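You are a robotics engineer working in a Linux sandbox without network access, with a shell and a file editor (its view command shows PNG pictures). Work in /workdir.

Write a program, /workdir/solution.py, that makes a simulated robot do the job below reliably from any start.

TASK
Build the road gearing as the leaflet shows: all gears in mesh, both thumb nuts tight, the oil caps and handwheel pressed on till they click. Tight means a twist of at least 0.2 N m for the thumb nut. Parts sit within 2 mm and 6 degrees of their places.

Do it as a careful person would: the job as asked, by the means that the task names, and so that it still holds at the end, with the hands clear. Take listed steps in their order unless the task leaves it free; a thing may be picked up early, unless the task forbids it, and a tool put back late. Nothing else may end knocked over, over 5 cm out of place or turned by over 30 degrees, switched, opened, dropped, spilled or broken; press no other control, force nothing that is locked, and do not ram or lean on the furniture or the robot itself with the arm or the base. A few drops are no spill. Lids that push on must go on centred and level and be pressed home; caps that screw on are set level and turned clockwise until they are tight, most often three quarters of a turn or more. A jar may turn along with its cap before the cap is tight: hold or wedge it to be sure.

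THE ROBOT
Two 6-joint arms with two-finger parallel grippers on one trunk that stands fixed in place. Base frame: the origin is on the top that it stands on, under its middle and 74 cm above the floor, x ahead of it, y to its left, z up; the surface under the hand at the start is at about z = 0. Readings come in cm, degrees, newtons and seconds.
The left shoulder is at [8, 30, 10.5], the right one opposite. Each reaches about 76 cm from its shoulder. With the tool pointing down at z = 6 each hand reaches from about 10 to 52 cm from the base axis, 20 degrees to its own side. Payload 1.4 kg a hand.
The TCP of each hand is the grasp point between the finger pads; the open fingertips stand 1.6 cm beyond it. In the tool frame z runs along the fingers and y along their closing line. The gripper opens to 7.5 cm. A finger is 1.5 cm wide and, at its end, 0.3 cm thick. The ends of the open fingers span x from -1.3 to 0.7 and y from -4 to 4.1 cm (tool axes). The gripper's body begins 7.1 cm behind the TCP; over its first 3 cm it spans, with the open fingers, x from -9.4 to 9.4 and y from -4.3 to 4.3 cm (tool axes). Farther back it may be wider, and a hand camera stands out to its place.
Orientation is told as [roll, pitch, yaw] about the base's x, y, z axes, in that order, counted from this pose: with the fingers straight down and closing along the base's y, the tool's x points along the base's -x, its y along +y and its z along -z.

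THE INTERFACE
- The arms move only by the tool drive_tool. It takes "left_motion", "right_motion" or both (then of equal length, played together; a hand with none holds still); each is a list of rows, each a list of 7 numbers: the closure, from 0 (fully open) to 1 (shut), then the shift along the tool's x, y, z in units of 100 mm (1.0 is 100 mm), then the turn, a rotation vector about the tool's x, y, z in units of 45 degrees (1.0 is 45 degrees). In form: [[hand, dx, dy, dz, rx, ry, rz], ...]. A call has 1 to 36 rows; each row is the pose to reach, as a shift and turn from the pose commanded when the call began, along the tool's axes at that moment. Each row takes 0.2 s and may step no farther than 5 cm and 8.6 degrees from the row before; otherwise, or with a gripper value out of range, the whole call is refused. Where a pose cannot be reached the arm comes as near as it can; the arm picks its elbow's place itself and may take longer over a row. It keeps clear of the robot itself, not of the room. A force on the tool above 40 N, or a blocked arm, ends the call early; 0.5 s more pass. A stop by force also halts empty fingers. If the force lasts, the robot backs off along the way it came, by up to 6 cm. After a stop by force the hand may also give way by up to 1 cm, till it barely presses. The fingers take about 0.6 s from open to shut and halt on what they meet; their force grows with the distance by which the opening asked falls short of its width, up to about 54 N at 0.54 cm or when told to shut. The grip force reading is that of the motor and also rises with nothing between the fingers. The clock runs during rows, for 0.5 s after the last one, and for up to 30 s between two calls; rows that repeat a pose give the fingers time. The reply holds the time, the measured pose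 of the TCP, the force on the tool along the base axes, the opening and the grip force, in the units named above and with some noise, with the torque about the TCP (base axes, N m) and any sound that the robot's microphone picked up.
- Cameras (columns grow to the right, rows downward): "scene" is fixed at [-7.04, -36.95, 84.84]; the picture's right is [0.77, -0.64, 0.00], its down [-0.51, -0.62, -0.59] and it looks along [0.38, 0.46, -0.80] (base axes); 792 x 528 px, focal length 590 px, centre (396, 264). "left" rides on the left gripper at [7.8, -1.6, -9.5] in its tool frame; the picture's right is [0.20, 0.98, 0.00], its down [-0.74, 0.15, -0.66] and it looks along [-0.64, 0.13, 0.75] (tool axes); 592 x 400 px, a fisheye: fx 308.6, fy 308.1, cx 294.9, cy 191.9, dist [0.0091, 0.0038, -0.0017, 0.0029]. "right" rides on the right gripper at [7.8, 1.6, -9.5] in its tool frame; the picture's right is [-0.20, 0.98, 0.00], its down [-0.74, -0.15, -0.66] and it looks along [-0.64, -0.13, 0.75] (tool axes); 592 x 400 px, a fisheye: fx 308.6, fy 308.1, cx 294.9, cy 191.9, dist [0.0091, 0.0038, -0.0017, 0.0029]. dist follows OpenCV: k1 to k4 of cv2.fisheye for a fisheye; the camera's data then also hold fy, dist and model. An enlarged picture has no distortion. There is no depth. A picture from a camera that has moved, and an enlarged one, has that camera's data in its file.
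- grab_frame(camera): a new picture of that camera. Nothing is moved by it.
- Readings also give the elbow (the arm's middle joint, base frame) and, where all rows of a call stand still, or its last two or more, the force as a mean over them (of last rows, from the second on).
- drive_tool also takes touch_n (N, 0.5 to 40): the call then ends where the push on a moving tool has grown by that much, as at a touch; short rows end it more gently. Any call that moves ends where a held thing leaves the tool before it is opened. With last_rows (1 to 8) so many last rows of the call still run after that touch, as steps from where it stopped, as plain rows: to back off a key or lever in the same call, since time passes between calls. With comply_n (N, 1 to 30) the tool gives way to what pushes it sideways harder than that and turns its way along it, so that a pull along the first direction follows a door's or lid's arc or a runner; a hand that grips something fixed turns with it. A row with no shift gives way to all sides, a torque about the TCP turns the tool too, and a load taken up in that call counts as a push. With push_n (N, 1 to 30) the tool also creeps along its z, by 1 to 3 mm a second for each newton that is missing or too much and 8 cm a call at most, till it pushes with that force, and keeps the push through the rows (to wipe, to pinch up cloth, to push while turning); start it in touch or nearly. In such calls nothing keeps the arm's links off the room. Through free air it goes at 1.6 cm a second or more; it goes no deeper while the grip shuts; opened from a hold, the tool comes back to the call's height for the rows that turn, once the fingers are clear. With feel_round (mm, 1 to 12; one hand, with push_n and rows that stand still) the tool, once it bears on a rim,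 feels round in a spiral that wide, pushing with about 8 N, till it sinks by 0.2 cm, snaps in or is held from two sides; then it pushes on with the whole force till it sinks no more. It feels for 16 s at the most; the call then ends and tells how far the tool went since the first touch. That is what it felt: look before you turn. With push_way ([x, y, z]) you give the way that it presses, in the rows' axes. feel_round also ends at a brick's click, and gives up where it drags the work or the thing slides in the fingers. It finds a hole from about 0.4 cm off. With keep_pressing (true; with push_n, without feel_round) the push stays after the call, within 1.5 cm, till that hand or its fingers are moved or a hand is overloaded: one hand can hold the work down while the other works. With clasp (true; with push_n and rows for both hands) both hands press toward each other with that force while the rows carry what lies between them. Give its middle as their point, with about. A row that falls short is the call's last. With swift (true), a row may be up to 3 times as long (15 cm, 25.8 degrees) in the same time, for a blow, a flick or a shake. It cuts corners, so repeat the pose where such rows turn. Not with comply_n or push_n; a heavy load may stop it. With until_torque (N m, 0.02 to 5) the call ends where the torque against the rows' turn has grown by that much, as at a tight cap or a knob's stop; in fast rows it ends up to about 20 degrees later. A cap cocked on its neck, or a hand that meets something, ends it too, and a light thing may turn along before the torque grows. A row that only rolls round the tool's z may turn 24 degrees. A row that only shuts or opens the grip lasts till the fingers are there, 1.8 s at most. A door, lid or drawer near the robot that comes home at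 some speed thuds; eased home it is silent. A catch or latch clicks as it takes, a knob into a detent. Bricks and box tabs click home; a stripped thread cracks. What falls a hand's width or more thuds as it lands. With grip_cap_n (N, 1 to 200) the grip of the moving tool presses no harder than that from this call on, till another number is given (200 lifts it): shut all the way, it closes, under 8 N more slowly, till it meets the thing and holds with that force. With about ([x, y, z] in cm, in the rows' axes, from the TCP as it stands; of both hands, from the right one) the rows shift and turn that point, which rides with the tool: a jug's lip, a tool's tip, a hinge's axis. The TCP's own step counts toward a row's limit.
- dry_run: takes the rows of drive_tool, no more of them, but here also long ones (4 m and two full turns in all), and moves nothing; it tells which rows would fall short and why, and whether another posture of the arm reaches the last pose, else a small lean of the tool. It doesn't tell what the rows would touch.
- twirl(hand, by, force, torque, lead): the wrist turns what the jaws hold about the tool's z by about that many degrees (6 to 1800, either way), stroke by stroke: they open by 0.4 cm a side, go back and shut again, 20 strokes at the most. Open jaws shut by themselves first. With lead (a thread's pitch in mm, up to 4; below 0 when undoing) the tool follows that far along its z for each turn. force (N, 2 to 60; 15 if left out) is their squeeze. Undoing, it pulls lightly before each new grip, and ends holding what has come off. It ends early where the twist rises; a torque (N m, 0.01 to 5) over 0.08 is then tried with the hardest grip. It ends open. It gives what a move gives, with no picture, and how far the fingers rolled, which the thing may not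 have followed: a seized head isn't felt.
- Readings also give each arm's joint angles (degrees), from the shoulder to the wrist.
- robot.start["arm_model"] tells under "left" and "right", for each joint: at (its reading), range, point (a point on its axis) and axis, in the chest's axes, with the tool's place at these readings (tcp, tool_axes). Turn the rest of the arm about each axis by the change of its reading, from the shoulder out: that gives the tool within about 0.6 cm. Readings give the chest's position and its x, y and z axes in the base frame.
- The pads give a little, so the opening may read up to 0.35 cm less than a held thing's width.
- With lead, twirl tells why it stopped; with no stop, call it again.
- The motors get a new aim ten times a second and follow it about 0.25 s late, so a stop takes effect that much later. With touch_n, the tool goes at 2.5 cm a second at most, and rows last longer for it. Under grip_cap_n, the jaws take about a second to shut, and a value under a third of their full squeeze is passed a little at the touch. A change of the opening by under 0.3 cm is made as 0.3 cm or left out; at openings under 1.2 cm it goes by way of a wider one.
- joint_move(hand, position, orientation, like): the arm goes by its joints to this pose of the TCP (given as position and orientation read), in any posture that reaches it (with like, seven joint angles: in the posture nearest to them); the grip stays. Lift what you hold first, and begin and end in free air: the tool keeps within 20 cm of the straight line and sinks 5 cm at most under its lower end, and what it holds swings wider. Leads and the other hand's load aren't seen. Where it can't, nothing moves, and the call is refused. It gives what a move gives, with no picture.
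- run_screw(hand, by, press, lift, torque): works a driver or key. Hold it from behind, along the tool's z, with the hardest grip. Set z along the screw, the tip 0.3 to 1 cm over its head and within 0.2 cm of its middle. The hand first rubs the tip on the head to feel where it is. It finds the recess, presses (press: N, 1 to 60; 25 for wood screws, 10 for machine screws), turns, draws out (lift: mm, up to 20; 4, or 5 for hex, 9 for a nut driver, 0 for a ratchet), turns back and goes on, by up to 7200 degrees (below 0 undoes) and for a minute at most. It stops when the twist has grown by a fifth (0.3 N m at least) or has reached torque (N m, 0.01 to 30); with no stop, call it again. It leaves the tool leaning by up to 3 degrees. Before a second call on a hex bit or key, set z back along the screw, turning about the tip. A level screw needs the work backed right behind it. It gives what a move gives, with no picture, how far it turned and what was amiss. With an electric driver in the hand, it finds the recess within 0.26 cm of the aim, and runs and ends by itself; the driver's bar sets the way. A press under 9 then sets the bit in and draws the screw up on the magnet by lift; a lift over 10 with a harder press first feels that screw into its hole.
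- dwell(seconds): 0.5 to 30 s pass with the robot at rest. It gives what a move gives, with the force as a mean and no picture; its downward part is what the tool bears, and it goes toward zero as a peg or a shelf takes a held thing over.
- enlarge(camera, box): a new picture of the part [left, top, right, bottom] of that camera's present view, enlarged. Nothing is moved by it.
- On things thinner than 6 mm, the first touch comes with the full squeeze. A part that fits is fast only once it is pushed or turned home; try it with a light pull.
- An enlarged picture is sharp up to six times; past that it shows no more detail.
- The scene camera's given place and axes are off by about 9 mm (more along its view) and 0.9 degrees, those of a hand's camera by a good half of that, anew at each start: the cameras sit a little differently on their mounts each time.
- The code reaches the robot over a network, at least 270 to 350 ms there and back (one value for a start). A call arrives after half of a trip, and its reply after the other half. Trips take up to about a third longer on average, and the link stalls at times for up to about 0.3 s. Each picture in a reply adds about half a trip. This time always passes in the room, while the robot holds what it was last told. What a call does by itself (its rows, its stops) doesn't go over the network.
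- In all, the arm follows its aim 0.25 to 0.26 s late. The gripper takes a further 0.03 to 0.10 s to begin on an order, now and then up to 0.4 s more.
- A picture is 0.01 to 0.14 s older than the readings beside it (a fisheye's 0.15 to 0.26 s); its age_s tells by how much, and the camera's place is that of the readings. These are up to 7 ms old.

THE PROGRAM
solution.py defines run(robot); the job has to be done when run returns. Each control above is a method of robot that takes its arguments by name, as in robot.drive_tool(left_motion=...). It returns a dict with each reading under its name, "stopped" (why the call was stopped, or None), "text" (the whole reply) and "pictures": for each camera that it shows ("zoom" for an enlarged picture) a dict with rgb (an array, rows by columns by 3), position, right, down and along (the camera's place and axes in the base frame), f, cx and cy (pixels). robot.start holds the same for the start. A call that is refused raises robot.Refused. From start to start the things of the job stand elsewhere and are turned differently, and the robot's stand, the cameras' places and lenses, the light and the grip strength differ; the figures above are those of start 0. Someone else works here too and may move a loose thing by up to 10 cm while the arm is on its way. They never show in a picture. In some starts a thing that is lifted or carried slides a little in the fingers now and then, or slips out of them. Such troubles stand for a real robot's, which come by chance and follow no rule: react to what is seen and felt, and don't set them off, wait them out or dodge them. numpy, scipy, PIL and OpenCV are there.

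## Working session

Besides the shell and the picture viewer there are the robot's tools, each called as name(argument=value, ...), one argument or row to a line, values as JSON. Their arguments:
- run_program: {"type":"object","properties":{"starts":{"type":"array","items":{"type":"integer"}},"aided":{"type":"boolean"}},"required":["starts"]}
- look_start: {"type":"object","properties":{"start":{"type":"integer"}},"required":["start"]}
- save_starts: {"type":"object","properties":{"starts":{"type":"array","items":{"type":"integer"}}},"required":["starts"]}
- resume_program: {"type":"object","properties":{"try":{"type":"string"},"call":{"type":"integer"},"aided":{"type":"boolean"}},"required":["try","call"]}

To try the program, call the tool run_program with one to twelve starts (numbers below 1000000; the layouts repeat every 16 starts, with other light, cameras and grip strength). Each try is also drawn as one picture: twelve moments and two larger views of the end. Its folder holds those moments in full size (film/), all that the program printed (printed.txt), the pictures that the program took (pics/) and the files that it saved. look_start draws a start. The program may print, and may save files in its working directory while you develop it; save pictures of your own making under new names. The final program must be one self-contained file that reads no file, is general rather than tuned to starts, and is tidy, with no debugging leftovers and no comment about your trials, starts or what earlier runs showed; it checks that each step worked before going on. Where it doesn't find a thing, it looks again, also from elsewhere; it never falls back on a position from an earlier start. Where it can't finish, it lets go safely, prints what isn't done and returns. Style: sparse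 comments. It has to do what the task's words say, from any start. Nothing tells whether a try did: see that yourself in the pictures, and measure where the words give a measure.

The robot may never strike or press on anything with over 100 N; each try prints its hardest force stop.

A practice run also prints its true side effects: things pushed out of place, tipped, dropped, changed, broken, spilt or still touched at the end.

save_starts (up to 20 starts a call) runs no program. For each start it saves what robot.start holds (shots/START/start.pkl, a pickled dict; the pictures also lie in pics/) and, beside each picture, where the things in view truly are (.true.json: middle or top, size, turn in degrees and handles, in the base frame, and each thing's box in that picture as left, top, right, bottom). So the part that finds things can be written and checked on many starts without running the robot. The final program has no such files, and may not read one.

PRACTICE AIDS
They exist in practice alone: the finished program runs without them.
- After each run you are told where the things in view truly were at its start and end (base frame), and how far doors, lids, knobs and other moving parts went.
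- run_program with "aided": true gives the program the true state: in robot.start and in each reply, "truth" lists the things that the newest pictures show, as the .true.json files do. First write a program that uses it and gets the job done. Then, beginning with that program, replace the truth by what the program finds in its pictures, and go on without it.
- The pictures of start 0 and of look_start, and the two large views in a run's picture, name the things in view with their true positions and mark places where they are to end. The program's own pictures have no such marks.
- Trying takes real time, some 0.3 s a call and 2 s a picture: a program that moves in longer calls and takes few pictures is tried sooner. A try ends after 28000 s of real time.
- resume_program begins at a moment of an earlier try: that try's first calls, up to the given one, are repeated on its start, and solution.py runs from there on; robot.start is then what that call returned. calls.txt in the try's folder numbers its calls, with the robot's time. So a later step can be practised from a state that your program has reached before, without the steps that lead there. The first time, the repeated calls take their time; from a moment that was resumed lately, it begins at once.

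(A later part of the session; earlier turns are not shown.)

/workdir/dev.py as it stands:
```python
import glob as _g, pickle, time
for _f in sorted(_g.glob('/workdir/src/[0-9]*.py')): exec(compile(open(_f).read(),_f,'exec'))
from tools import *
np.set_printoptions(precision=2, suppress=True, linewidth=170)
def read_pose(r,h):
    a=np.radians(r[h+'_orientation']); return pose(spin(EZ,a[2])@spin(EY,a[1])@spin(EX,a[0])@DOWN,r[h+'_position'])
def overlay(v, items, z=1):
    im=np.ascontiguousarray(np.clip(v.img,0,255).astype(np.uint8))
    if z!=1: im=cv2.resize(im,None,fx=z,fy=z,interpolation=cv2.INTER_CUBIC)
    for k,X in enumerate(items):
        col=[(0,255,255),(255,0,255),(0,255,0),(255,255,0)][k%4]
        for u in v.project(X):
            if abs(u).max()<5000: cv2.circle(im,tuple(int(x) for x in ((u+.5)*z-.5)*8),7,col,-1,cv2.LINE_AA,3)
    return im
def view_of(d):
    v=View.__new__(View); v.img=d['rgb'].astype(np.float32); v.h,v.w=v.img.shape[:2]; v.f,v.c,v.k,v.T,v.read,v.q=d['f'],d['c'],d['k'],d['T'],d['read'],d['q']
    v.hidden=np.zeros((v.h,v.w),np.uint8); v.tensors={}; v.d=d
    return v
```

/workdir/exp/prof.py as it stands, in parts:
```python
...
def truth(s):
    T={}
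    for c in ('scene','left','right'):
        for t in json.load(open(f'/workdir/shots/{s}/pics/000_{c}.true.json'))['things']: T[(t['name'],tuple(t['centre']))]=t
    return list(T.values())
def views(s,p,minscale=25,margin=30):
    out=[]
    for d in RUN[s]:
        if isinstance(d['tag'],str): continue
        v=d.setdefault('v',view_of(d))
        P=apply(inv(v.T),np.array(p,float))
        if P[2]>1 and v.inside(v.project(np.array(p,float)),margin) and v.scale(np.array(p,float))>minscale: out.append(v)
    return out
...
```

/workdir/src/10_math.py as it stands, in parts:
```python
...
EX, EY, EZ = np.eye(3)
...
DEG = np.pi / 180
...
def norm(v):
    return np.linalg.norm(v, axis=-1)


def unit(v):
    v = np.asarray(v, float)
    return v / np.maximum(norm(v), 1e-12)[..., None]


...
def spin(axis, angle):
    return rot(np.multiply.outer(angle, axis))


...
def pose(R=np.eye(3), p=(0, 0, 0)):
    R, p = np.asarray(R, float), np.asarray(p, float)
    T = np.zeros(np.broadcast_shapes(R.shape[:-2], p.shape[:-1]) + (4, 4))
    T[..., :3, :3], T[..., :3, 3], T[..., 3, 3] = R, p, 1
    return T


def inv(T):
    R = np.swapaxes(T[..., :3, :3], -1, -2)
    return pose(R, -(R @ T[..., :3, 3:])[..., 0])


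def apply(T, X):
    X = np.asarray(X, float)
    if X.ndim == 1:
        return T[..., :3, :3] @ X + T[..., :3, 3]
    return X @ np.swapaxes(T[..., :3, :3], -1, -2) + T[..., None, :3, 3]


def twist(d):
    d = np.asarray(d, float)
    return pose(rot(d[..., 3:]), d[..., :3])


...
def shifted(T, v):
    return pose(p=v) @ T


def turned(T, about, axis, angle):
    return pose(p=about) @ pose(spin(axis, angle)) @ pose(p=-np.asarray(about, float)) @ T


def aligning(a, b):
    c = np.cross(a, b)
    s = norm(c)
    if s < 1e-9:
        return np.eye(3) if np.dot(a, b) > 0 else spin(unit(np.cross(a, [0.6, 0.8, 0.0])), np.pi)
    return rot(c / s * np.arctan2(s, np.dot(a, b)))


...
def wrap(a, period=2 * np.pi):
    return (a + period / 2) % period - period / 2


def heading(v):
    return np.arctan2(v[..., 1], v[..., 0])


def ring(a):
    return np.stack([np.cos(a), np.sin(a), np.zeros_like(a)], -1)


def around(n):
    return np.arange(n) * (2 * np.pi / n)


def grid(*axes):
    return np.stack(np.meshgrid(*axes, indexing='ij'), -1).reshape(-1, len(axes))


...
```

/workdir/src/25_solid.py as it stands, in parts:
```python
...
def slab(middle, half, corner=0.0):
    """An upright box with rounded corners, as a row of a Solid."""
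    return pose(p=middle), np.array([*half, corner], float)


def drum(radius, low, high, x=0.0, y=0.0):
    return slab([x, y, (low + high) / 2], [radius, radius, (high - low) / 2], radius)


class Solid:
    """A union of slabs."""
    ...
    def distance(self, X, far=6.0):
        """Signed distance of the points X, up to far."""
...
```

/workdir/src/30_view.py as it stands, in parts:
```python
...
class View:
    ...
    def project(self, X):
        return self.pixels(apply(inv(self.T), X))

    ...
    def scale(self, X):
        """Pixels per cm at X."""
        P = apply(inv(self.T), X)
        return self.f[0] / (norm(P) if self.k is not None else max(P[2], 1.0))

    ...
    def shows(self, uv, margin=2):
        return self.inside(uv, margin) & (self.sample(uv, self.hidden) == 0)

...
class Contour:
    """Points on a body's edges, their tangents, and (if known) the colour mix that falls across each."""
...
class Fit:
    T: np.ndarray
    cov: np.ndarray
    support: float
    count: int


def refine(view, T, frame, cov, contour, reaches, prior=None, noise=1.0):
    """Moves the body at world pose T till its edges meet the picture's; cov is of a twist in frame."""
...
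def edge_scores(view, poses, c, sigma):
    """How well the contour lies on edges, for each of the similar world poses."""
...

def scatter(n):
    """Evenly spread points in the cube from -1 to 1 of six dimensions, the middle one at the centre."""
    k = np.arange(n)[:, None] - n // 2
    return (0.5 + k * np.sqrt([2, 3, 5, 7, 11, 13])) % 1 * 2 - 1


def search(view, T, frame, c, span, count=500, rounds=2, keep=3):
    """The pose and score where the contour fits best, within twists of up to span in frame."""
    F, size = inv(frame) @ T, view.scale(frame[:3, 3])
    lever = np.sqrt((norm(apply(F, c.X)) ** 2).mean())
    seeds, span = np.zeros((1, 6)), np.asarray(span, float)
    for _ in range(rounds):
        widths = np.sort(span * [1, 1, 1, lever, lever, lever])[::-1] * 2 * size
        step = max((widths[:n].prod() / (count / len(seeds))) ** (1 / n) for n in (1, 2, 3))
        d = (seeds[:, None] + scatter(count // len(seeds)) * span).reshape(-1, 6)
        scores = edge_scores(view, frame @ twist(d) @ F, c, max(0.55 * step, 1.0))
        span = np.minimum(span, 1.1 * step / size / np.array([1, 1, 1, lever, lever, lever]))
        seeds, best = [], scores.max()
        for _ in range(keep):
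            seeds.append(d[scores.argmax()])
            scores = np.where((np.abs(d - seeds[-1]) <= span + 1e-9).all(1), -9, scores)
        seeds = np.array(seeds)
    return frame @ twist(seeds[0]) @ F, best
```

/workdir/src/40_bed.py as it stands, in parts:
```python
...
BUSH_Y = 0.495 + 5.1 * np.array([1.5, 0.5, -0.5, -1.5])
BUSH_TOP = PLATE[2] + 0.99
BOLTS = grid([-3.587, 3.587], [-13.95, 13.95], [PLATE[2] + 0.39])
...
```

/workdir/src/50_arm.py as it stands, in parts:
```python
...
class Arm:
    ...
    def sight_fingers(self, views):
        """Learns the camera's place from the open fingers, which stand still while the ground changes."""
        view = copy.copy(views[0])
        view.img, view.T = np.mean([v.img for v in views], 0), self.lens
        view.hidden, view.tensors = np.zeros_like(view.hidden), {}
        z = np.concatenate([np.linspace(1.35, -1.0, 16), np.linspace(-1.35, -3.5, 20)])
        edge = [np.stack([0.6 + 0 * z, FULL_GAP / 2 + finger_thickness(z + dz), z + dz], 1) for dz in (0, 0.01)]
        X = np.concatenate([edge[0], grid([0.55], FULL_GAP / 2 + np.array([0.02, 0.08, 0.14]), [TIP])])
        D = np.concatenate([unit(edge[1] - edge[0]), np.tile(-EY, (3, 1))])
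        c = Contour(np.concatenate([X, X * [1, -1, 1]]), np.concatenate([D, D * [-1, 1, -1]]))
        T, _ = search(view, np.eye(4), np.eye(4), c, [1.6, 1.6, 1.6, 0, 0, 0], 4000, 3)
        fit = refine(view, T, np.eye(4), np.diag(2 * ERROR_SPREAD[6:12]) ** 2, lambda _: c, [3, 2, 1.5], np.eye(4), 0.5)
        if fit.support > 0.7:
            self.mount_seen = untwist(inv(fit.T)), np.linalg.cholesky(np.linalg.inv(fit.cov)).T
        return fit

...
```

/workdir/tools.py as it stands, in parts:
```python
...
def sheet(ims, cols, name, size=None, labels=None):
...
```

View /workdir/v/a.png

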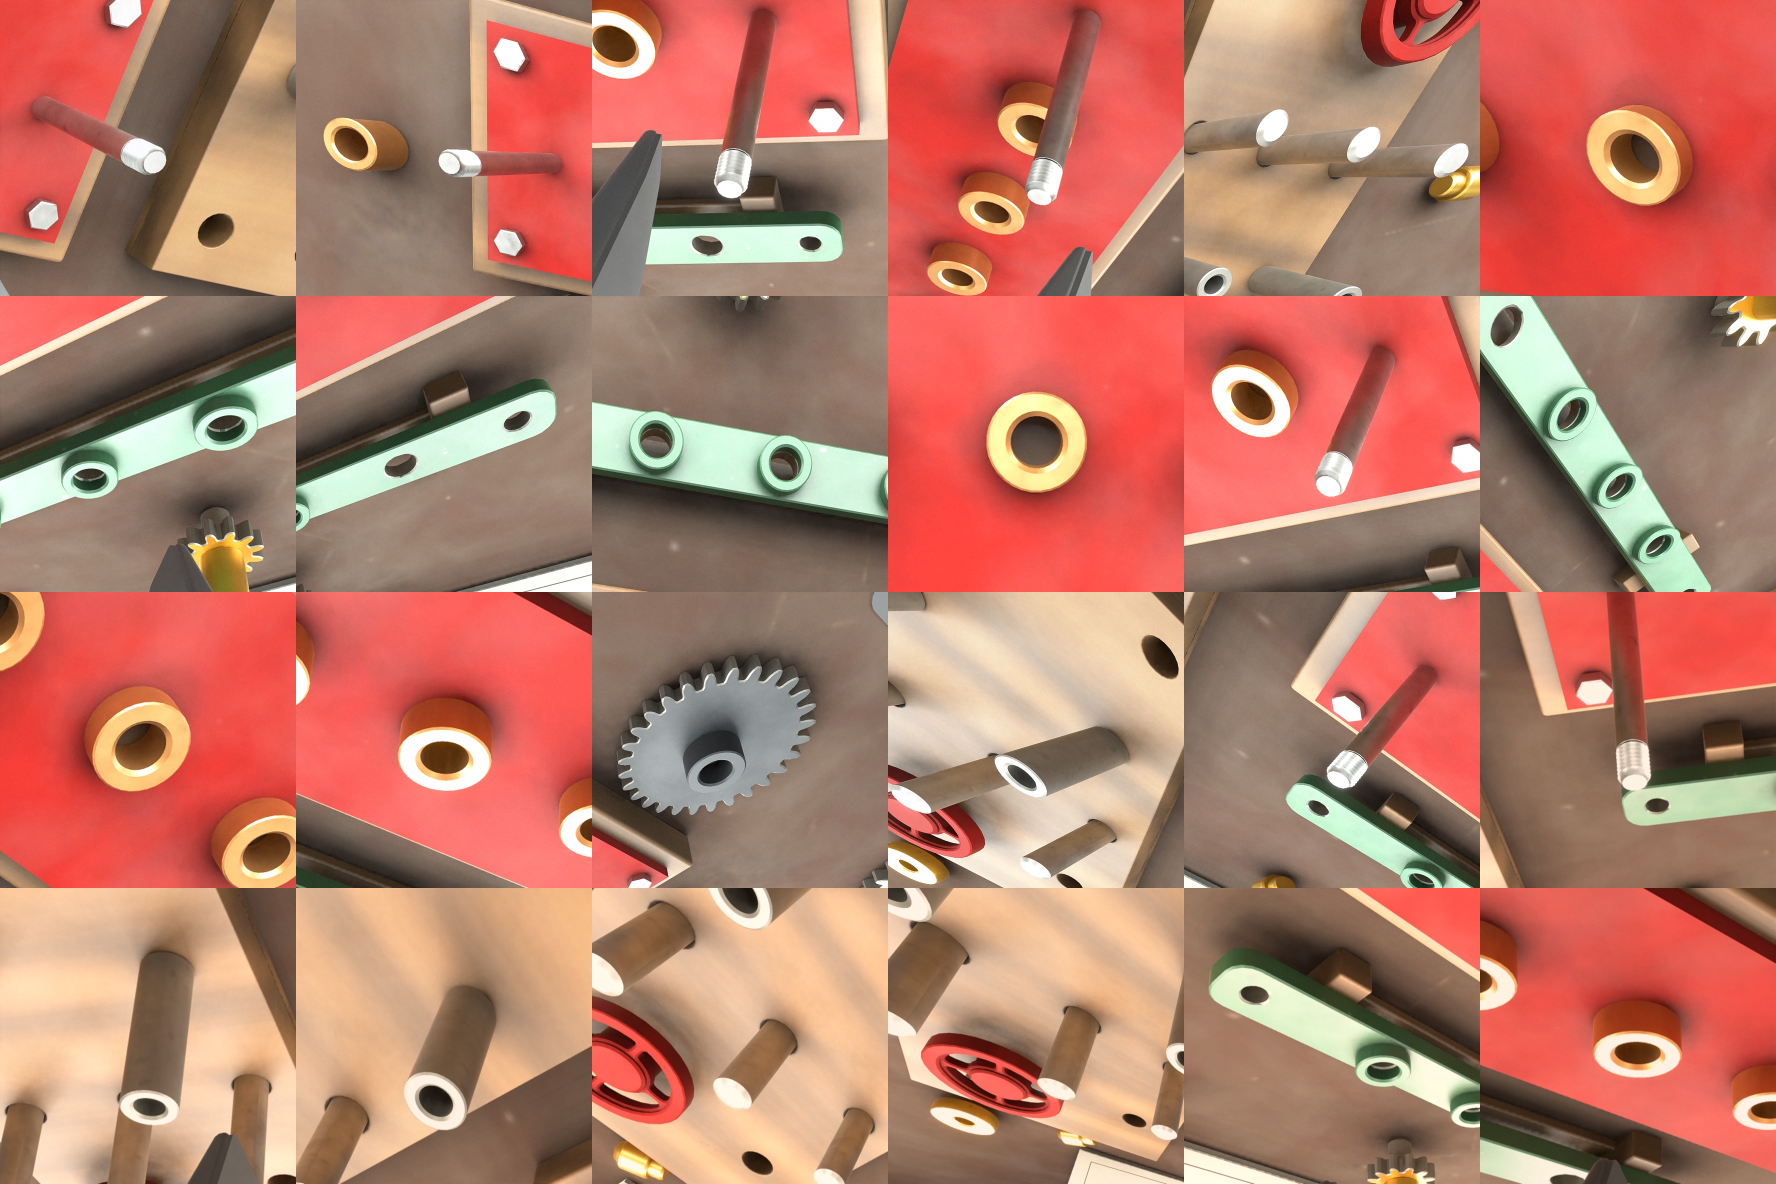

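```bash
cd /workdir; cat > src/45_parts.py <<'E'
# ---------------------------------------------------------------- shapes of the parts

MODULE = 0.25
TOOTH = np.array([[-0.31, 0.215], [0.0, 0.185], [0.13, 0.14], [0.25, 0.075]])


def turned_edges(outline, eye, step, plain=()):
    """Creases and outlines, as seen from eye, of a section (radius, height) turned about z."""
    a, b = outline, np.roll(outline, -1, 0)
    normal = unit((b - a)[:, ::-1] * [1, -1])
    far, side, X, D = max(norm(eye[:2]), 1e-6), heading(eye), [np.zeros((0, 3))], [np.zeros((0, 3))]
    for k, (r, z) in enumerate(outline):
        if r > 0 and r not in plain:
            t = around(int(np.clip(2 * np.pi * r / step, 10, 44)))
            both = normal[[k - 1, k]]
            facing = both[:, :1] * (far * np.cos(t - side) - r) + both[:, 1:] * (eye[2] - z) > 0
            sharp, convex = both[0] @ both[1] < 0.8, both[0, 0] * both[1, 1] > both[0, 1] * both[1, 0]
            t = t[facing.all(0) & sharp | (facing[0] != facing[1]) & convex]
            X.append(r * ring(t) + z * EZ)
            D.append(ring(t + np.pi / 2))
        length = norm(b[k] - a[k])
        if normal[k, 0] > 0.2 and length > 0.2 and r not in plain:
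            c = (r - normal[k, 1] / normal[k, 0] * (eye[2] - z)) / far
            n = int(length / step) + 1
            along = a[k] + (np.arange(n)[:, None] + 0.5) / n * (b[k] - a[k])
            for t in side + np.arccos(c) * np.array([-1, 1]) if abs(c) < 1 else ():
                X.append(along[:, :1] * ring(t) + along[:, 1:] * EZ)
                D.append(np.tile(unit((b[k, 0] - r) * ring(t) + (b[k, 1] - z) * EZ), (n, 1)))
    return np.concatenate(X), np.concatenate(D)


def tooth_edges(teeth, z):
    pitch, rise = teeth * MODULE / 2, np.array([-0.14, 0.02, 0.16])
    width = [np.interp(rise + d, *TOOTH.T) for d in (0, 0.01)]
    flank = np.stack([pitch + rise, width[0], z + 0 * rise], 1)
    along = unit(np.stack([0.01 + 0 * rise, width[1] - width[0], 0 * rise], 1))
    X = np.concatenate([flank, flank * [1, -1, 1], [[pitch + MODULE, 0, z]]])
    D = np.concatenate([along, along * [1, -1, 1], [EY]])
    turns = pose(spin(EZ, around(teeth)))
    return apply(turns, X).reshape(-1, 3), apply(turns, D).reshape(-1, 3)


def circle_edges(centre, r, n):
    return centre + r * ring(around(n)), ring(around(n) + np.pi / 2)


class Turned:
    """A part that is round about its z axis, with its foot at z = 0. Wheels are (teeth, low, high)."""

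    def __init__(self, name, outline, grips, wheels=(), two_ended=False):
        self.name, self.outline, self.grips = name, np.array(outline, float), grips
        self.wheels, self.two_ended = wheels, two_ended
        self.height = self.outline[:, 1].max()
        self.middle = self.height / 2 * EZ
        drums = [(max(a[0], b[0]), a[1], b[1]) for a, b in zip(outline, outline[1:]) if b[1] > a[1] + 0.2]
        drums += [((n + 2) * MODULE / 2, low, high) for n, low, high in wheels]
        self.drums = [(r, low if low > 0.2 else 0, high if high < self.height - 0.2 else self.height) for r, low, high in drums]
        self.solid = Solid(drum(*d) for d in self.drums)
        self.radius = max(d[0] for d in self.drums)
        self.extent = np.hypot(self.radius, self.height / 2)
        self.skin = np.concatenate([r * ring(around(int(8 + 4 * r))) + z * EZ for r, low, high in self.drums
                                    for z in np.linspace(low, high, int((high - low) / 1.2) + 2)])
        section = np.zeros((450, 220), np.uint8)
        whole = self.outline * 50 + [10, 10]
        cv2.fillPoly(section, [np.where(whole[:, :1] > 10, whole, whole * [0, 1]).round().astype(np.int32)], 1)
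        self.section = cv2.erode(section, np.ones((5, 5), np.uint8)) > 0

    def width(self, z):
        return 2 * max(r for r, low, high in self.drums if low <= z <= high)

    def contains(self, X):
        r, z = norm(X[..., :2]), X[..., 2]
        inside = self.section[np.clip(z * 50 + 10.5, 0, 449).astype(int), np.clip(r * 50 + 10.5, 0, 219).astype(int)]
        for k, (n, low, high) in enumerate(self.wheels):
            rise = r - n * MODULE / 2
            half = np.interp(rise, *TOOTH.T, right=0) - 0.03 if k == 0 else 9.0 * (rise < MODULE)
            inside |= (z > low + 0.03) & (z < high - 0.03) & (rise > -0.4) & (r * np.abs(wrap(heading(X), 2 * np.pi / n)) < half)
        return inside

    def edges(self, eye, step, fine):
        parts = [turned_edges(self.outline, eye, step, [round(n * MODULE / 2 - 0.3, 2) for n, _, _ in self.wheels])]
        for n, low, high in self.wheels[:1]:
            if fine:
                parts += [tooth_edges(n, high), tooth_edges(n, low)]
            else:
                parts += [circle_edges(z * EZ, n * MODULE / 2 + (0.1 if fine else 0.05), 3 * n // 2 + 6) for z in (low, high)]
        return map(np.concatenate, zip(*parts))


class Bridge:
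    """The bearing bridge, with the world's x and y as it is mounted."""
    name, height, wheels, two_ended, extent, radius = 'bearing bridge', 1.48, (), False, 14.0, 1.2
    middle, half = np.array([0, -0.115, 0.4]), np.array([1.2, 13.815, 0.4])
    boss = np.array([[1.2, 0.8], [1.05, 0.8], [1.05, 1.48], [0.7, 1.48], [0.62, 1.4], [0.62, 0.8]])
    holes = [(STUD_Y[0], 0.44), (BUSH_Y[0], 0.62), (STUD_Y[1], 0.44)]
    solid = Solid([slab(middle, half, 0.8)] + [drum(1.05, 0.8, 1.48, 0, y) for y in BUSH_Y[1:]])
    skin = np.concatenate([grid([-1.2, 1.2], np.linspace(-13.8, 13.6, 24), [0, 0.8]), grid([-0.8, 0.8], BUSH_Y[1:], [1.48])])

    def contains(self, X):
        off = np.hypot(X[..., 0], np.abs(X[..., 1:2] - BUSH_Y).min(-1))
        return (self.solid.distance(X, 0.1) < -0.04) & (off > 0.66)

    def edges(self, eye, step, fine):
        t, y = around(24) + np.pi / 24, np.linspace(-12.9, 12.7, int(np.clip(12 / step, 24, 70)))
        rim = np.concatenate([np.sign(ring(t)) * (self.half - 0.8) + 0.8 * ring(t) + self.middle[1] * EY, grid([-1.2, 1.2], y, [0])])
        along = np.concatenate([ring(t + np.pi / 2), np.tile(EY, (2 * len(y), 1))])
        parts = [(rim + z * EZ, along) for z in (0, 0.8)]
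        parts += [circle_edges([0, y, 0.8 * (eye[2] > 0.4)], r, 16) for y, r in self.holes]
        for y in BUSH_Y[1:]:
            X, D = turned_edges(self.boss, eye - y * EY, step, [1.2])
            parts.append((X + y * EY, D))
        return map(np.concatenate, zip(*parts))


def bored(outside, bore, chamfer=0.08):
    top = outside[-1][1]
    return [(bore + chamfer, 0), *outside, (bore + chamfer, top), (bore, top - chamfer), (bore, chamfer)]


AXLE = Turned('stub axle', [(0, 0), (0.44, 0), (0.6, 0.16), (0.6, 6.34), (0.44, 6.5), (0, 6.5)], [5.2, 4.2, 3.25], two_ended=True)
PINION = Turned('pinion shaft', [(0, 0), (0.44, 0), (0.6, 0.16), (0.6, 1.55), (1.2, 1.55), (1.2, 2.45), (0.9, 2.45), (0.9, 5.5),
                                 (0.6, 5.5), (0.6, 7.98), (0.43, 8.15), (0, 8.15)], [6.7, 4.4], [(12, 1.55, 2.45)])
SHORT = Turned('short spacer', bored([(1, 0), (1, 1)], 0.62), [0.85], two_ended=True)
TALL = Turned('tall spacer', bored([(1, 0), (1, 2)], 0.62), [1.2], two_ended=True)
DOUBLE = Turned('double gear', bored([(3.2, 0), (3.2, 0.9), (1.2, 0.9), (1.2, 2), (1, 2), (1, 3.17)], 0.62), [2.88],
                [(28, 0, 0.9), (12, 0.9, 2)])
FINAL = Turned('final drive gear', bored([(3.2, 0), (3.2, 0.9), (1.1, 0.9), (1.1, 2.16)], 0.62), [1.8], [(28, 0, 0.9)])
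PILLAR = Turned('pillar', bored([(0.8, 0), (0.8, 5.2)], 0.44), [4.0, 2.6], two_ended=True)
NUT = Turned('thumb nut', bored([(0.8, 0), (0.8, 0.5), (1.4, 0.5), (1.4, 1.5)], 0.44), [1.2])
CAP = Turned('oil cap', [(0, 0), (0.5, 0), (0.6, 0.1), (0.6, 0.6), (0.85, 0.6), (0.85, 1.8), (0.5, 2.2), (0, 2.2)], [1.25])
WHEEL = Turned('handwheel', [(0.62, 0), (1.03, 0), (1.03, 1.0), (1.9, 1.0), (1.9, 0.8), (2.4, 0.8), (2.4, 1.8), (1.9, 1.8),
                             (1.9, 1.3), (1.03, 1.3), (1.03, 1.8), (0, 1.8), (0, 1.5), (0.62, 1.5)], [1.5])
BRIDGE = Bridge()


# ---------------------------------------------------------------- finding a part's pose

RAY_STEPS = np.concatenate([[0.06, 0.12], np.arange(0.2, 3, 0.14), np.arange(3, 11, 0.3)])


def outline_of(kind, view, blocked=None, fine=True):
    """The function that gives a part's visible contour at a pose; blocked tells which world points hide it."""
    def contour(T):
        eye = apply(inv(T), view.T[:3, 3])
        step = (9 if fine else 14) / np.clip(view.scale(apply(T, kind.middle)), 30, 70)
        X, D = kind.edges(eye, step, fine)
        keep = view.inside(view.project(apply(T, X)), -0.25 * view.h) & (np.abs((unit(eye - X) * D).sum(1)) < 0.97)
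        X, D = X[keep], D[keep]
        rays = X[:, None] + RAY_STEPS[:, None] * unit(eye - X)[:, None]
        keep = ~kind.contains(rays[:, :34]).any(1)
        if blocked and keep.any():
            keep[keep] = ~blocked(apply(T, rays[keep])).any(1)
        return Contour(X[keep], D[keep])
    return contour


def agreement(view, T, c):
    return float(edge_scores(view, T[None], c, 1.3)[0]) if len(c.X) > 5 else 0.0


def tooth_phase(view, T, kind, wheel, blocked):
    """The turn about the part's axis at which a tooth of that wheel points along its x, and how plainly it shows."""
    n, _, high = wheel
    eye, turns = apply(inv(T), view.T[:3, 3]), np.linspace(-1, 1, 25)[:-1] * np.pi / n
    X, D = tooth_edges(n, high if eye[2] > high else wheel[1])
    rays = X[:, None] + RAY_STEPS[:, None] * unit(eye - X)[:, None]
    keep = ~kind.contains(rays[:, 2:34]).any(1) & ~blocked(apply(T, rays)).any(1)
    if keep.sum() < 10:
        return 0.0, 0.0
    sigma = 0.04 * view.scale(T[:3, 3])
    scores = edge_scores(view, T @ pose(spin(EZ, turns)), Contour(X[keep], D[keep]), sigma)
    return turns[scores.argmax()], scores.max() - np.median(scores)


def locate(view, kind, T, span, doubt, blocked, axes=np.eye(3), effort=600):
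    """Fits a part near pose T. Span is how far to search and doubt the prior's spread, as twists about its middle."""
    frame, span, start = pose(axes, apply(T, kind.middle)), np.asarray(span, float), T
    size, cov = view.scale(frame[:3, 3]), np.diag(np.square(doubt))
    rough, sharp = outline_of(kind, view, blocked, False), outline_of(kind, view, blocked)
    for narrowing in (1, 0.3) if span[:3].max() > 1.2 else (1,):
        c = rough(T)
        if len(c.X) < 8:
            return Fit(T, cov, 0.0, 0)
        T, _ = search(view, T, pose(axes, apply(T, kind.middle)), c, span * narrowing, effort)
    if kind.wheels:
        T = refine(view, T, frame, cov, rough, [0.2 * size], start).T
        turn = pose(spin(EZ, tooth_phase(view, T, kind, kind.wheels[0], blocked)[0]))
        T, start = T @ turn, start @ turn
        cov = cov + np.pad(np.outer(axes.T @ T[:3, 2], axes.T @ T[:3, 2]), (3, 0))
    fit = refine(view, T, frame, cov, sharp, np.maximum(np.array([0.12, 0.07, 0.04]) * size, [3, 2, 1.5]), start)
    fit.score = agreement(view, fit.T, sharp(fit.T))
    return fit


E
sed -i 's/^BUSH_TOP = PLATE\[2\] + 0.99/BUSH_TOP = PLATE[2] + 0.99\nSTUD_Y, STUD_TOP = (12.46, -12.66), 9.54/' src/40_bed.py
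python3 - <<'E'
import re
p='/workdir/src/30_view.py'; s=open(p).read()
s=s.replace("    count: int\n","    count: int\n    score: float = 0.0\n")
open(p,'w').write(s)
E
cat > exp/b2.py <<'E'
from prof import *
import sys
K={k.name:k for k in (AXLE,PINION,SHORT,TALL,DOUBLE,FINAL,PILLAR,NUT,CAP,WHEEL,BRIDGE)}
ims=[];lab=[]
rng=np.random.default_rng(0)
for s in (0,3,8):
    for t in truth(s):
        k=K[t['name']]
        if k.name not in sys.argv[1].split(','): continue
        c=np.add(t['centre'],[-25.5,-9.45,0]); z0=t['foot_top_z'][0]
        if k is CAP:
            T=pose(spin(EZ,t['yaw']*DEG)@spin(EY,np.pi/2),c)@pose(p=-k.middle)
        elif k is BRIDGE: T=pose(p=[c[0],0,1.2])
        else: T=pose(p=[c[0],c[1],z0])
        for v in views(s,apply(T,k.middle),25,100)[:int(sys.argv[2])]:
            floor=2.0 if k in (AXLE,PILLAR) else z0
            blocked=lambda X: X[...,2]<floor-0.03
            t0=time.time(); best=None
            for yaw in (around(8) if k is CAP else [0]):
                T1=shifted(turned(T,c,EZ,yaw),[*rng.uniform(-.6,.6,2),0])
                f=locate(v,k,T1,[1,1,0,0,0,.4*(k is CAP)],[2,2,.05,.005,.005,1 if k in(CAP,BRIDGE) else .001],blocked)
                if best is None or f.score>best.score: best=f
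            f=best
            d=apply(f.T,k.middle)-apply(T,k.middle)
            print(s,k.name,np.round(d,2),'sup %.2f n %d score %.2f scale %.0f t %.2f'%(f.support,f.count,f.score,v.scale(c),time.time()-t0), round(heading(f.T[:3,2])/DEG-t['yaw']) if k is CAP else '')
            X=apply(f.T,outline_of(k,v,blocked)(f.T).X); uv=v.project(apply(f.T,k.middle)); h=min(int(k.extent*1.15*v.scale(c)),290)
            im=overlay(v,[X],2); M=np.array([[220/h/2,0,220-(uv[0]*2+1)*220/h/2],[0,220/h/2,220-(uv[1]*2+1)*220/h/2]])
            ims.append(cv2.warpAffine(im,M,(440,440),flags=cv2.INTER_AREA)); lab.append(f'{k.name} {f.score:.2f}')
sheet(ims[:12],4,'a',None,lab)
E
./py exp/b2.py "double gear,final drive gear,pinion shaft" 2
```

```text
0 double gear [-0.06 -0.2   0.  ] sup 0.61 n 201 score 0.62 scale 36 t 0.12 
0 double gear [ 0.04 -0.18 -0.08] sup 0.59 n 171 score 0.65 scale 51 t 0.21 
0 double gear [ 0.06 -0.12 -0.08] sup 0.57 n 180 score 0.62 scale 54 t 0.17 
0 final drive gear [-0.08 -0.14 -0.01] sup 0.59 n 167 score 0.48 scale 29 t 0.10 
3 double gear [ 0.09 -0.2  -0.01] sup 0.73 n 236 score 0.64 scale 35 t 0.12 
3 double gear [-0.03 -0.12 -0.07] sup 0.54 n 185 score 0.61 scale 46 t 0.13 
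3 final drive gear [ 0.04 -0.14 -0.02] sup 0.61 n 247 score 0.51 scale 57 t 0.18 
3 final drive gear [-0.01 -0.08 -0.06] sup 0.56 n 198 score 0.57 scale 47 t 0.17 
8 pinion shaft [ 0.1   0.   -0.02] sup 0.69 n 163 score 0.60 scale 46 t 0.16 
8 pinion shaft [ 0.07 -0.05 -0.  ] sup 0.61 n 140 score 0.60 scale 43 t 0.14 
8 double gear [-0.33 -0.23  0.  ] sup 0.28 n 89 score 0.14 scale 30 t 0.03 
8 double gear [ 0.35  0.04 -0.  ] sup 0.31 n 96 score 0.12 scale 28 t 0.10 
8 final drive gear [-0.16 -0.31 -0.  ] sup 0.07 n 23 score 0.00 scale 43 t 0.13 
```

View /workdir/v/a.png

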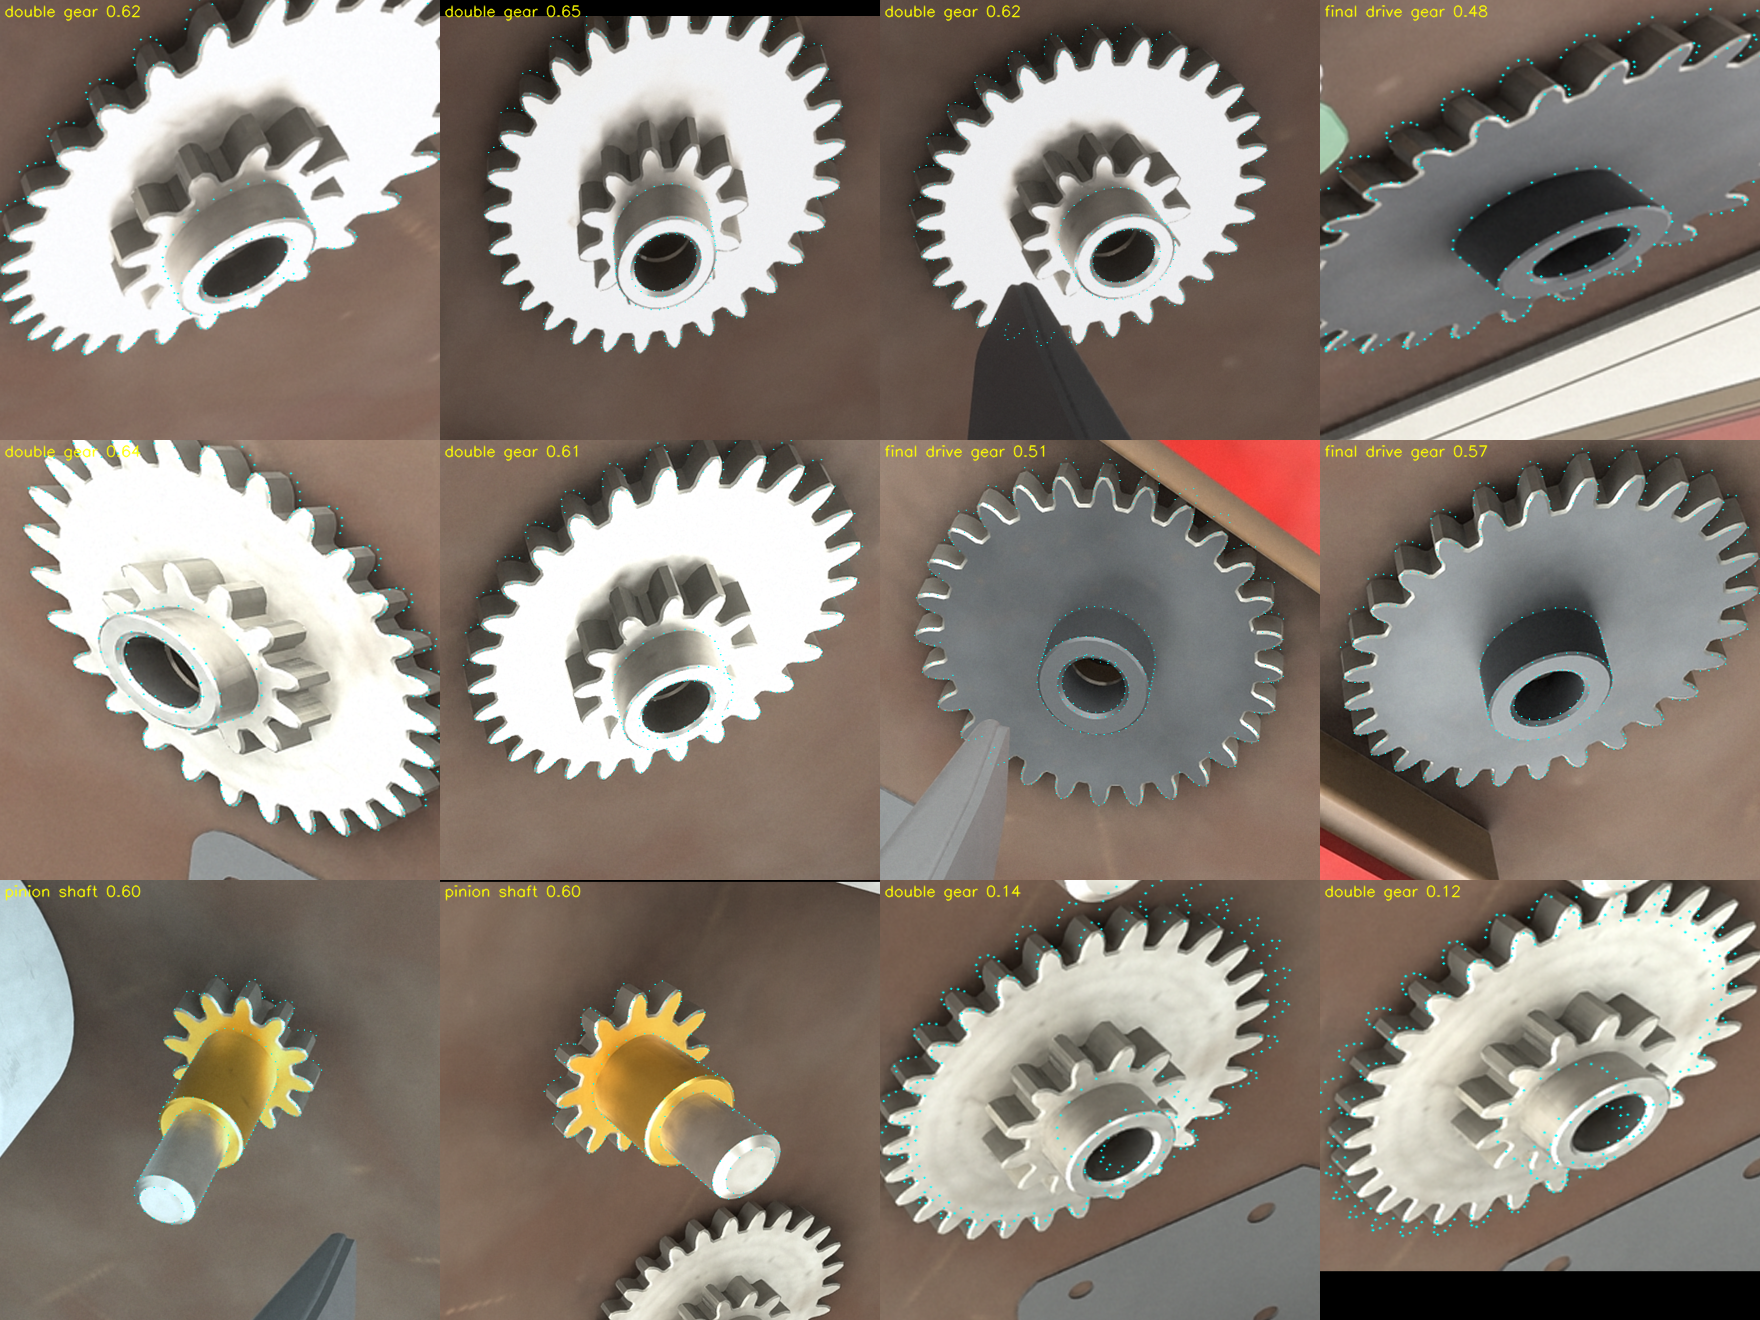

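```bash
cd /workdir; python3 - <<'E'
p='/workdir/src/30_view.py'; s=open(p).read()
i=s.index('def scatter(n):')
s=s[:i]+'''def scatter(n):
    """Evenly spread points in the cube from -1 to 1 of seven dimensions, the middle one at the centre."""
    k = np.arange(n)[:, None] - n // 2
    return (0.5 + k * [0.8191725, 0.6710436, 0.4142136, 0.7320508, 0.2360680, 0.5497005, 0.6457513]) % 1 * 2 - 1


def search(view, T, frame, c, span, count=500, roll=0.0, keep=4):
    """The pose where the contour fits best, within twists of up to span in frame and a roll about its own z."""
    F, size = inv(frame) @ T, view.scale(frame[:3, 3])
    lever = np.sqrt((norm(apply(F, c.X)) ** 2).mean())
    gain = size * np.array([1, 1, 1, lever, lever, lever, norm(c.X[:, :2]).mean()])
    seeds, span = np.zeros((1, 7)), np.append(span, roll)
    for _ in range(4):
        widths = np.sort(2 * span * gain)[::-1]
        step = max((widths[:n].prod() / (count / len(seeds))) ** (1 / n) for n in (1, 2, 3, 4))
        d = (seeds[:, None] + scatter(count // len(seeds)) * span).reshape(-1, 7)
        poses = frame @ twist(d[:, :6]) @ F @ pose(spin(EZ, d[:, 6]))
        scores = edge_scores(view, poses, c, max(0.45 * step, 1.0))
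        best, span, seeds = poses[scores.argmax()], np.minimum(span, 1.1 * step / gain), []
        if step < max(2.5, 0.05 * size):
            break
        for _ in range(keep):
            seeds.append(d[scores.argmax()])
            scores = np.where((np.abs(d - seeds[-1]) <= span + 1e-9).all(1), -9, scores)
        seeds = np.array(seeds)
    return best


'''
open(p,'w').write(s)
p='/workdir/src/50_arm.py'; s=open(p).read()
s=s.replace("T, _ = search(view, np.eye(4), np.eye(4), c, [1.6, 1.6, 1.6, 0, 0, 0], 4000, 3)","T = search(view, np.eye(4), np.eye(4), c, [1.6, 1.6, 1.6, 0, 0, 0], 4000)")
open(p,'w').write(s)
p='/workdir/src/45_parts.py'; s=open(p).read()
s=s.replace('''            if fine:
                parts += [tooth_edges(n, high), tooth_edges(n, low)]
            else:
                parts += [circle_edges(z * EZ, n * MODULE / 2 + (0.1 if fine else 0.05), 3 * n // 2 + 6) for z in (low, high)]
''','''            near, back = (high - 0.03, low + 0.06) if eye[2] > low else (low + 0.03, high - 0.06)
            X, D = tooth_edges(n, back)
            parts += [tooth_edges(n, near), (X[::2], D[::2])]
''')
s=s.replace("def edges(self, eye, step, fine):","def edges(self, eye, step):")
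i=s.index('def outline_of('); j=s.index('def agreement')
s=s[:i]+'''def outline_of(kind, view, blocked=None):
    """The function that gives a part's visible contour at a pose; blocked tells which world points hide it."""
    def contour(T):
        eye = apply(inv(T), view.T[:3, 3])
        X, D = kind.edges(eye, 9 / np.clip(view.scale(apply(T, kind.middle)), 30, 70))
        keep = view.inside(view.project(apply(T, X)), -0.25 * view.h) & (np.abs((unit(eye - X) * D).sum(1)) < 0.97)
        X, D = X[keep], D[keep]
        rays = X[:, None] + RAY_STEPS[:, None] * unit(eye - X)[:, None]
        keep = ~kind.contains(rays[:, :34]).any(1)
        if blocked and keep.any():
            keep[keep] = ~blocked(apply(T, rays[keep])).any(1)
        return Contour(X[keep], D[keep])
    return contour


'''+s[j:]
i=s.index('def locate(')
s=s[:i]+'''def locate(view, kind, T, span, doubt, blocked, axes=np.eye(3), effort=700):
    """Fits a part near pose T. Span is how far to search and doubt the prior's spread, as twists about its middle."""
    frame, cov = pose(axes, apply(T, kind.middle)), np.diag(np.square(doubt))
    size, contour = view.scale(frame[:3, 3]), outline_of(kind, view, blocked)
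    c = contour(T)
    if len(c.X) < 8:
        return Fit(T, cov, 0.0, 0)
    some = np.argsort(scatter(len(c.X))[:, 0])[:130]
    roll = np.pi / kind.wheels[0][0] if kind.wheels else 0.0
    found = search(view, T, frame, Contour(c.X[some], c.D[some]), span, effort * (3 if roll else 1), roll)
    if roll:
        T = pose(aligning(found[:3, 2], T[:3, 2]) @ found[:3, :3], T[:3, 3])
        cov = cov + np.pad(np.outer(axes.T @ T[:3, 2], axes.T @ T[:3, 2]), (3, 0))
    fit = refine(view, found, frame, cov, contour, np.maximum(np.array([0.11, 0.07, 0.04]) * size, [3, 2, 1.5]), T)
    fit.score = agreement(view, fit.T, contour(fit.T))
    return fit


'''
open(p,'w').write(s)
E
./py exp/b2.py "double gear,final drive gear,pinion shaft" 4;  ./py exp/b2.py "oil cap,thumb nut,short spacer,tall spacer" 2
```

```text
0 double gear [-0.04 -0.18 -0.  ] sup 0.71 n 212 score 0.66 scale 36 t 0.21 
0 double gear [ 0.   -0.15 -0.02] sup 0.66 n 207 score 0.68 scale 51 t 0.20 
0 double gear [ 0.07 -0.11 -0.1 ] sup 0.65 n 225 score 0.64 scale 54 t 0.19 
0 double gear [-0.05 -0.15  0.  ] sup 0.67 n 211 score 0.68 scale 53 t 0.19 
0 double gear [ 0.09 -0.11 -0.1 ] sup 0.67 n 238 score 0.67 scale 55 t 0.23 
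0 final drive gear [-0.13 -0.15  0.02] sup 0.74 n 187 score 0.61 scale 29 t 0.17 
3 double gear [ 0.09 -0.2   0.01] sup 0.79 n 239 score 0.67 scale 35 t 0.24 
3 double gear [-0.11 -0.1  -0.01] sup 0.64 n 208 score 0.65 scale 46 t 0.18 
3 final drive gear [ 0.04 -0.14 -0.  ] sup 0.74 n 273 score 0.58 scale 57 t 0.23 
3 final drive gear [-0.04 -0.15 -0.  ] sup 0.71 n 235 score 0.67 scale 47 t 0.19 
3 final drive gear [-0.04 -0.1   0.04] sup 0.65 n 225 score 0.63 scale 56 t 0.19 
3 final drive gear [ 0.   -0.07  0.01] sup 0.63 n 206 score 0.64 scale 46 t 0.20 
8 pinion shaft [ 0.1  -0.01 -0.02] sup 0.73 n 162 score 0.63 scale 46 t 0.21 
8 pinion shaft [ 0.07 -0.04  0.  ] sup 0.75 n 159 score 0.64 scale 43 t 0.19 
8 pinion shaft [ 0.02 -0.02  0.02] sup 0.67 n 131 score 0.62 scale 37 t 0.22 
8 pinion shaft [ 0.1  -0.06 -0.  ] sup 0.67 n 142 score 0.60 scale 42 t 0.17 
8 double gear [ 0.02 -0.07 -0.  ] sup 0.80 n 226 score 0.63 scale 30 t 0.11 
8 double gear [-0.03 -0.02  0.04] sup 0.79 n 225 score 0.60 scale 28 t 0.11 
8 final drive gear [-0.07  0.33  0.  ] sup 0.05 n 17 score 0.02 scale 43 t 0.19 
0 short spacer [-0.05 -0.07  0.01] sup 0.69 n 95 score 0.71 scale 59 t 0.13 
0 short spacer [-0.04 -0.01  0.02] sup 0.58 n 85 score 0.63 scale 64 t 0.10 
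0 thumb nut [-0.07 -0.06 -0.02] sup 0.52 n 54 score 0.53 scale 41 t 0.08 
0 thumb nut [-0.13 -0.04 -0.06] sup 0.55 n 69 score 0.55 scale 68 t 0.11 
0 oil cap [0.11 0.09 0.  ] sup 0.59 n 75 score 0.42 scale 71 t 0.37 180
3 short spacer [ 0.01 -0.05  0.02] sup 0.69 n 107 score 0.66 scale 69 t 0.11 
3 tall spacer [ 0.   -0.08  0.01] sup 0.59 n 67 score 0.68 scale 47 t 0.07 
3 tall spacer [ 0.01 -0.1   0.04] sup 0.74 n 123 score 0.66 scale 81 t 0.10 
3 thumb nut [-0.22  0.01 -0.01] sup 0.45 n 34 score 0.54 scale 27 t 0.07 
3 thumb nut [ 0.03 -0.04 -0.03] sup 0.43 n 56 score 0.57 scale 75 t 0.11 
3 oil cap [-0.39 -0.07  0.  ] sup 0.59 n 29 score 0.55 scale 26 t 0.20 -2
3 oil cap [-0.38 -0.04 -0.  ] sup 0.62 n 48 score 0.55 scale 35 t 0.23 -181
8 tall spacer [ 0.06 -0.07  0.02] sup 0.68 n 110 score 0.68 scale 71 t 0.14 
8 tall spacer [ 0.07 -0.08  0.02] sup 0.67 n 102 score 0.68 scale 64 t 0.13 
8 thumb nut [ 0.   -0.13 -0.01] sup 0.31 n 31 score 0.61 scale 44 t 0.09 
8 thumb nut [ 0.   -0.1  -0.05] sup 0.48 n 61 score 0.58 scale 72 t 0.12 
8 oil cap [-0.02  0.06 -0.01] sup 0.57 n 45 score 0.33 scale 39 t 0.30 180
8 oil cap [-0.21  0.07 -0.  ] sup 0.27 n 29 score 0.36 scale 48 t 0.35 159
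```

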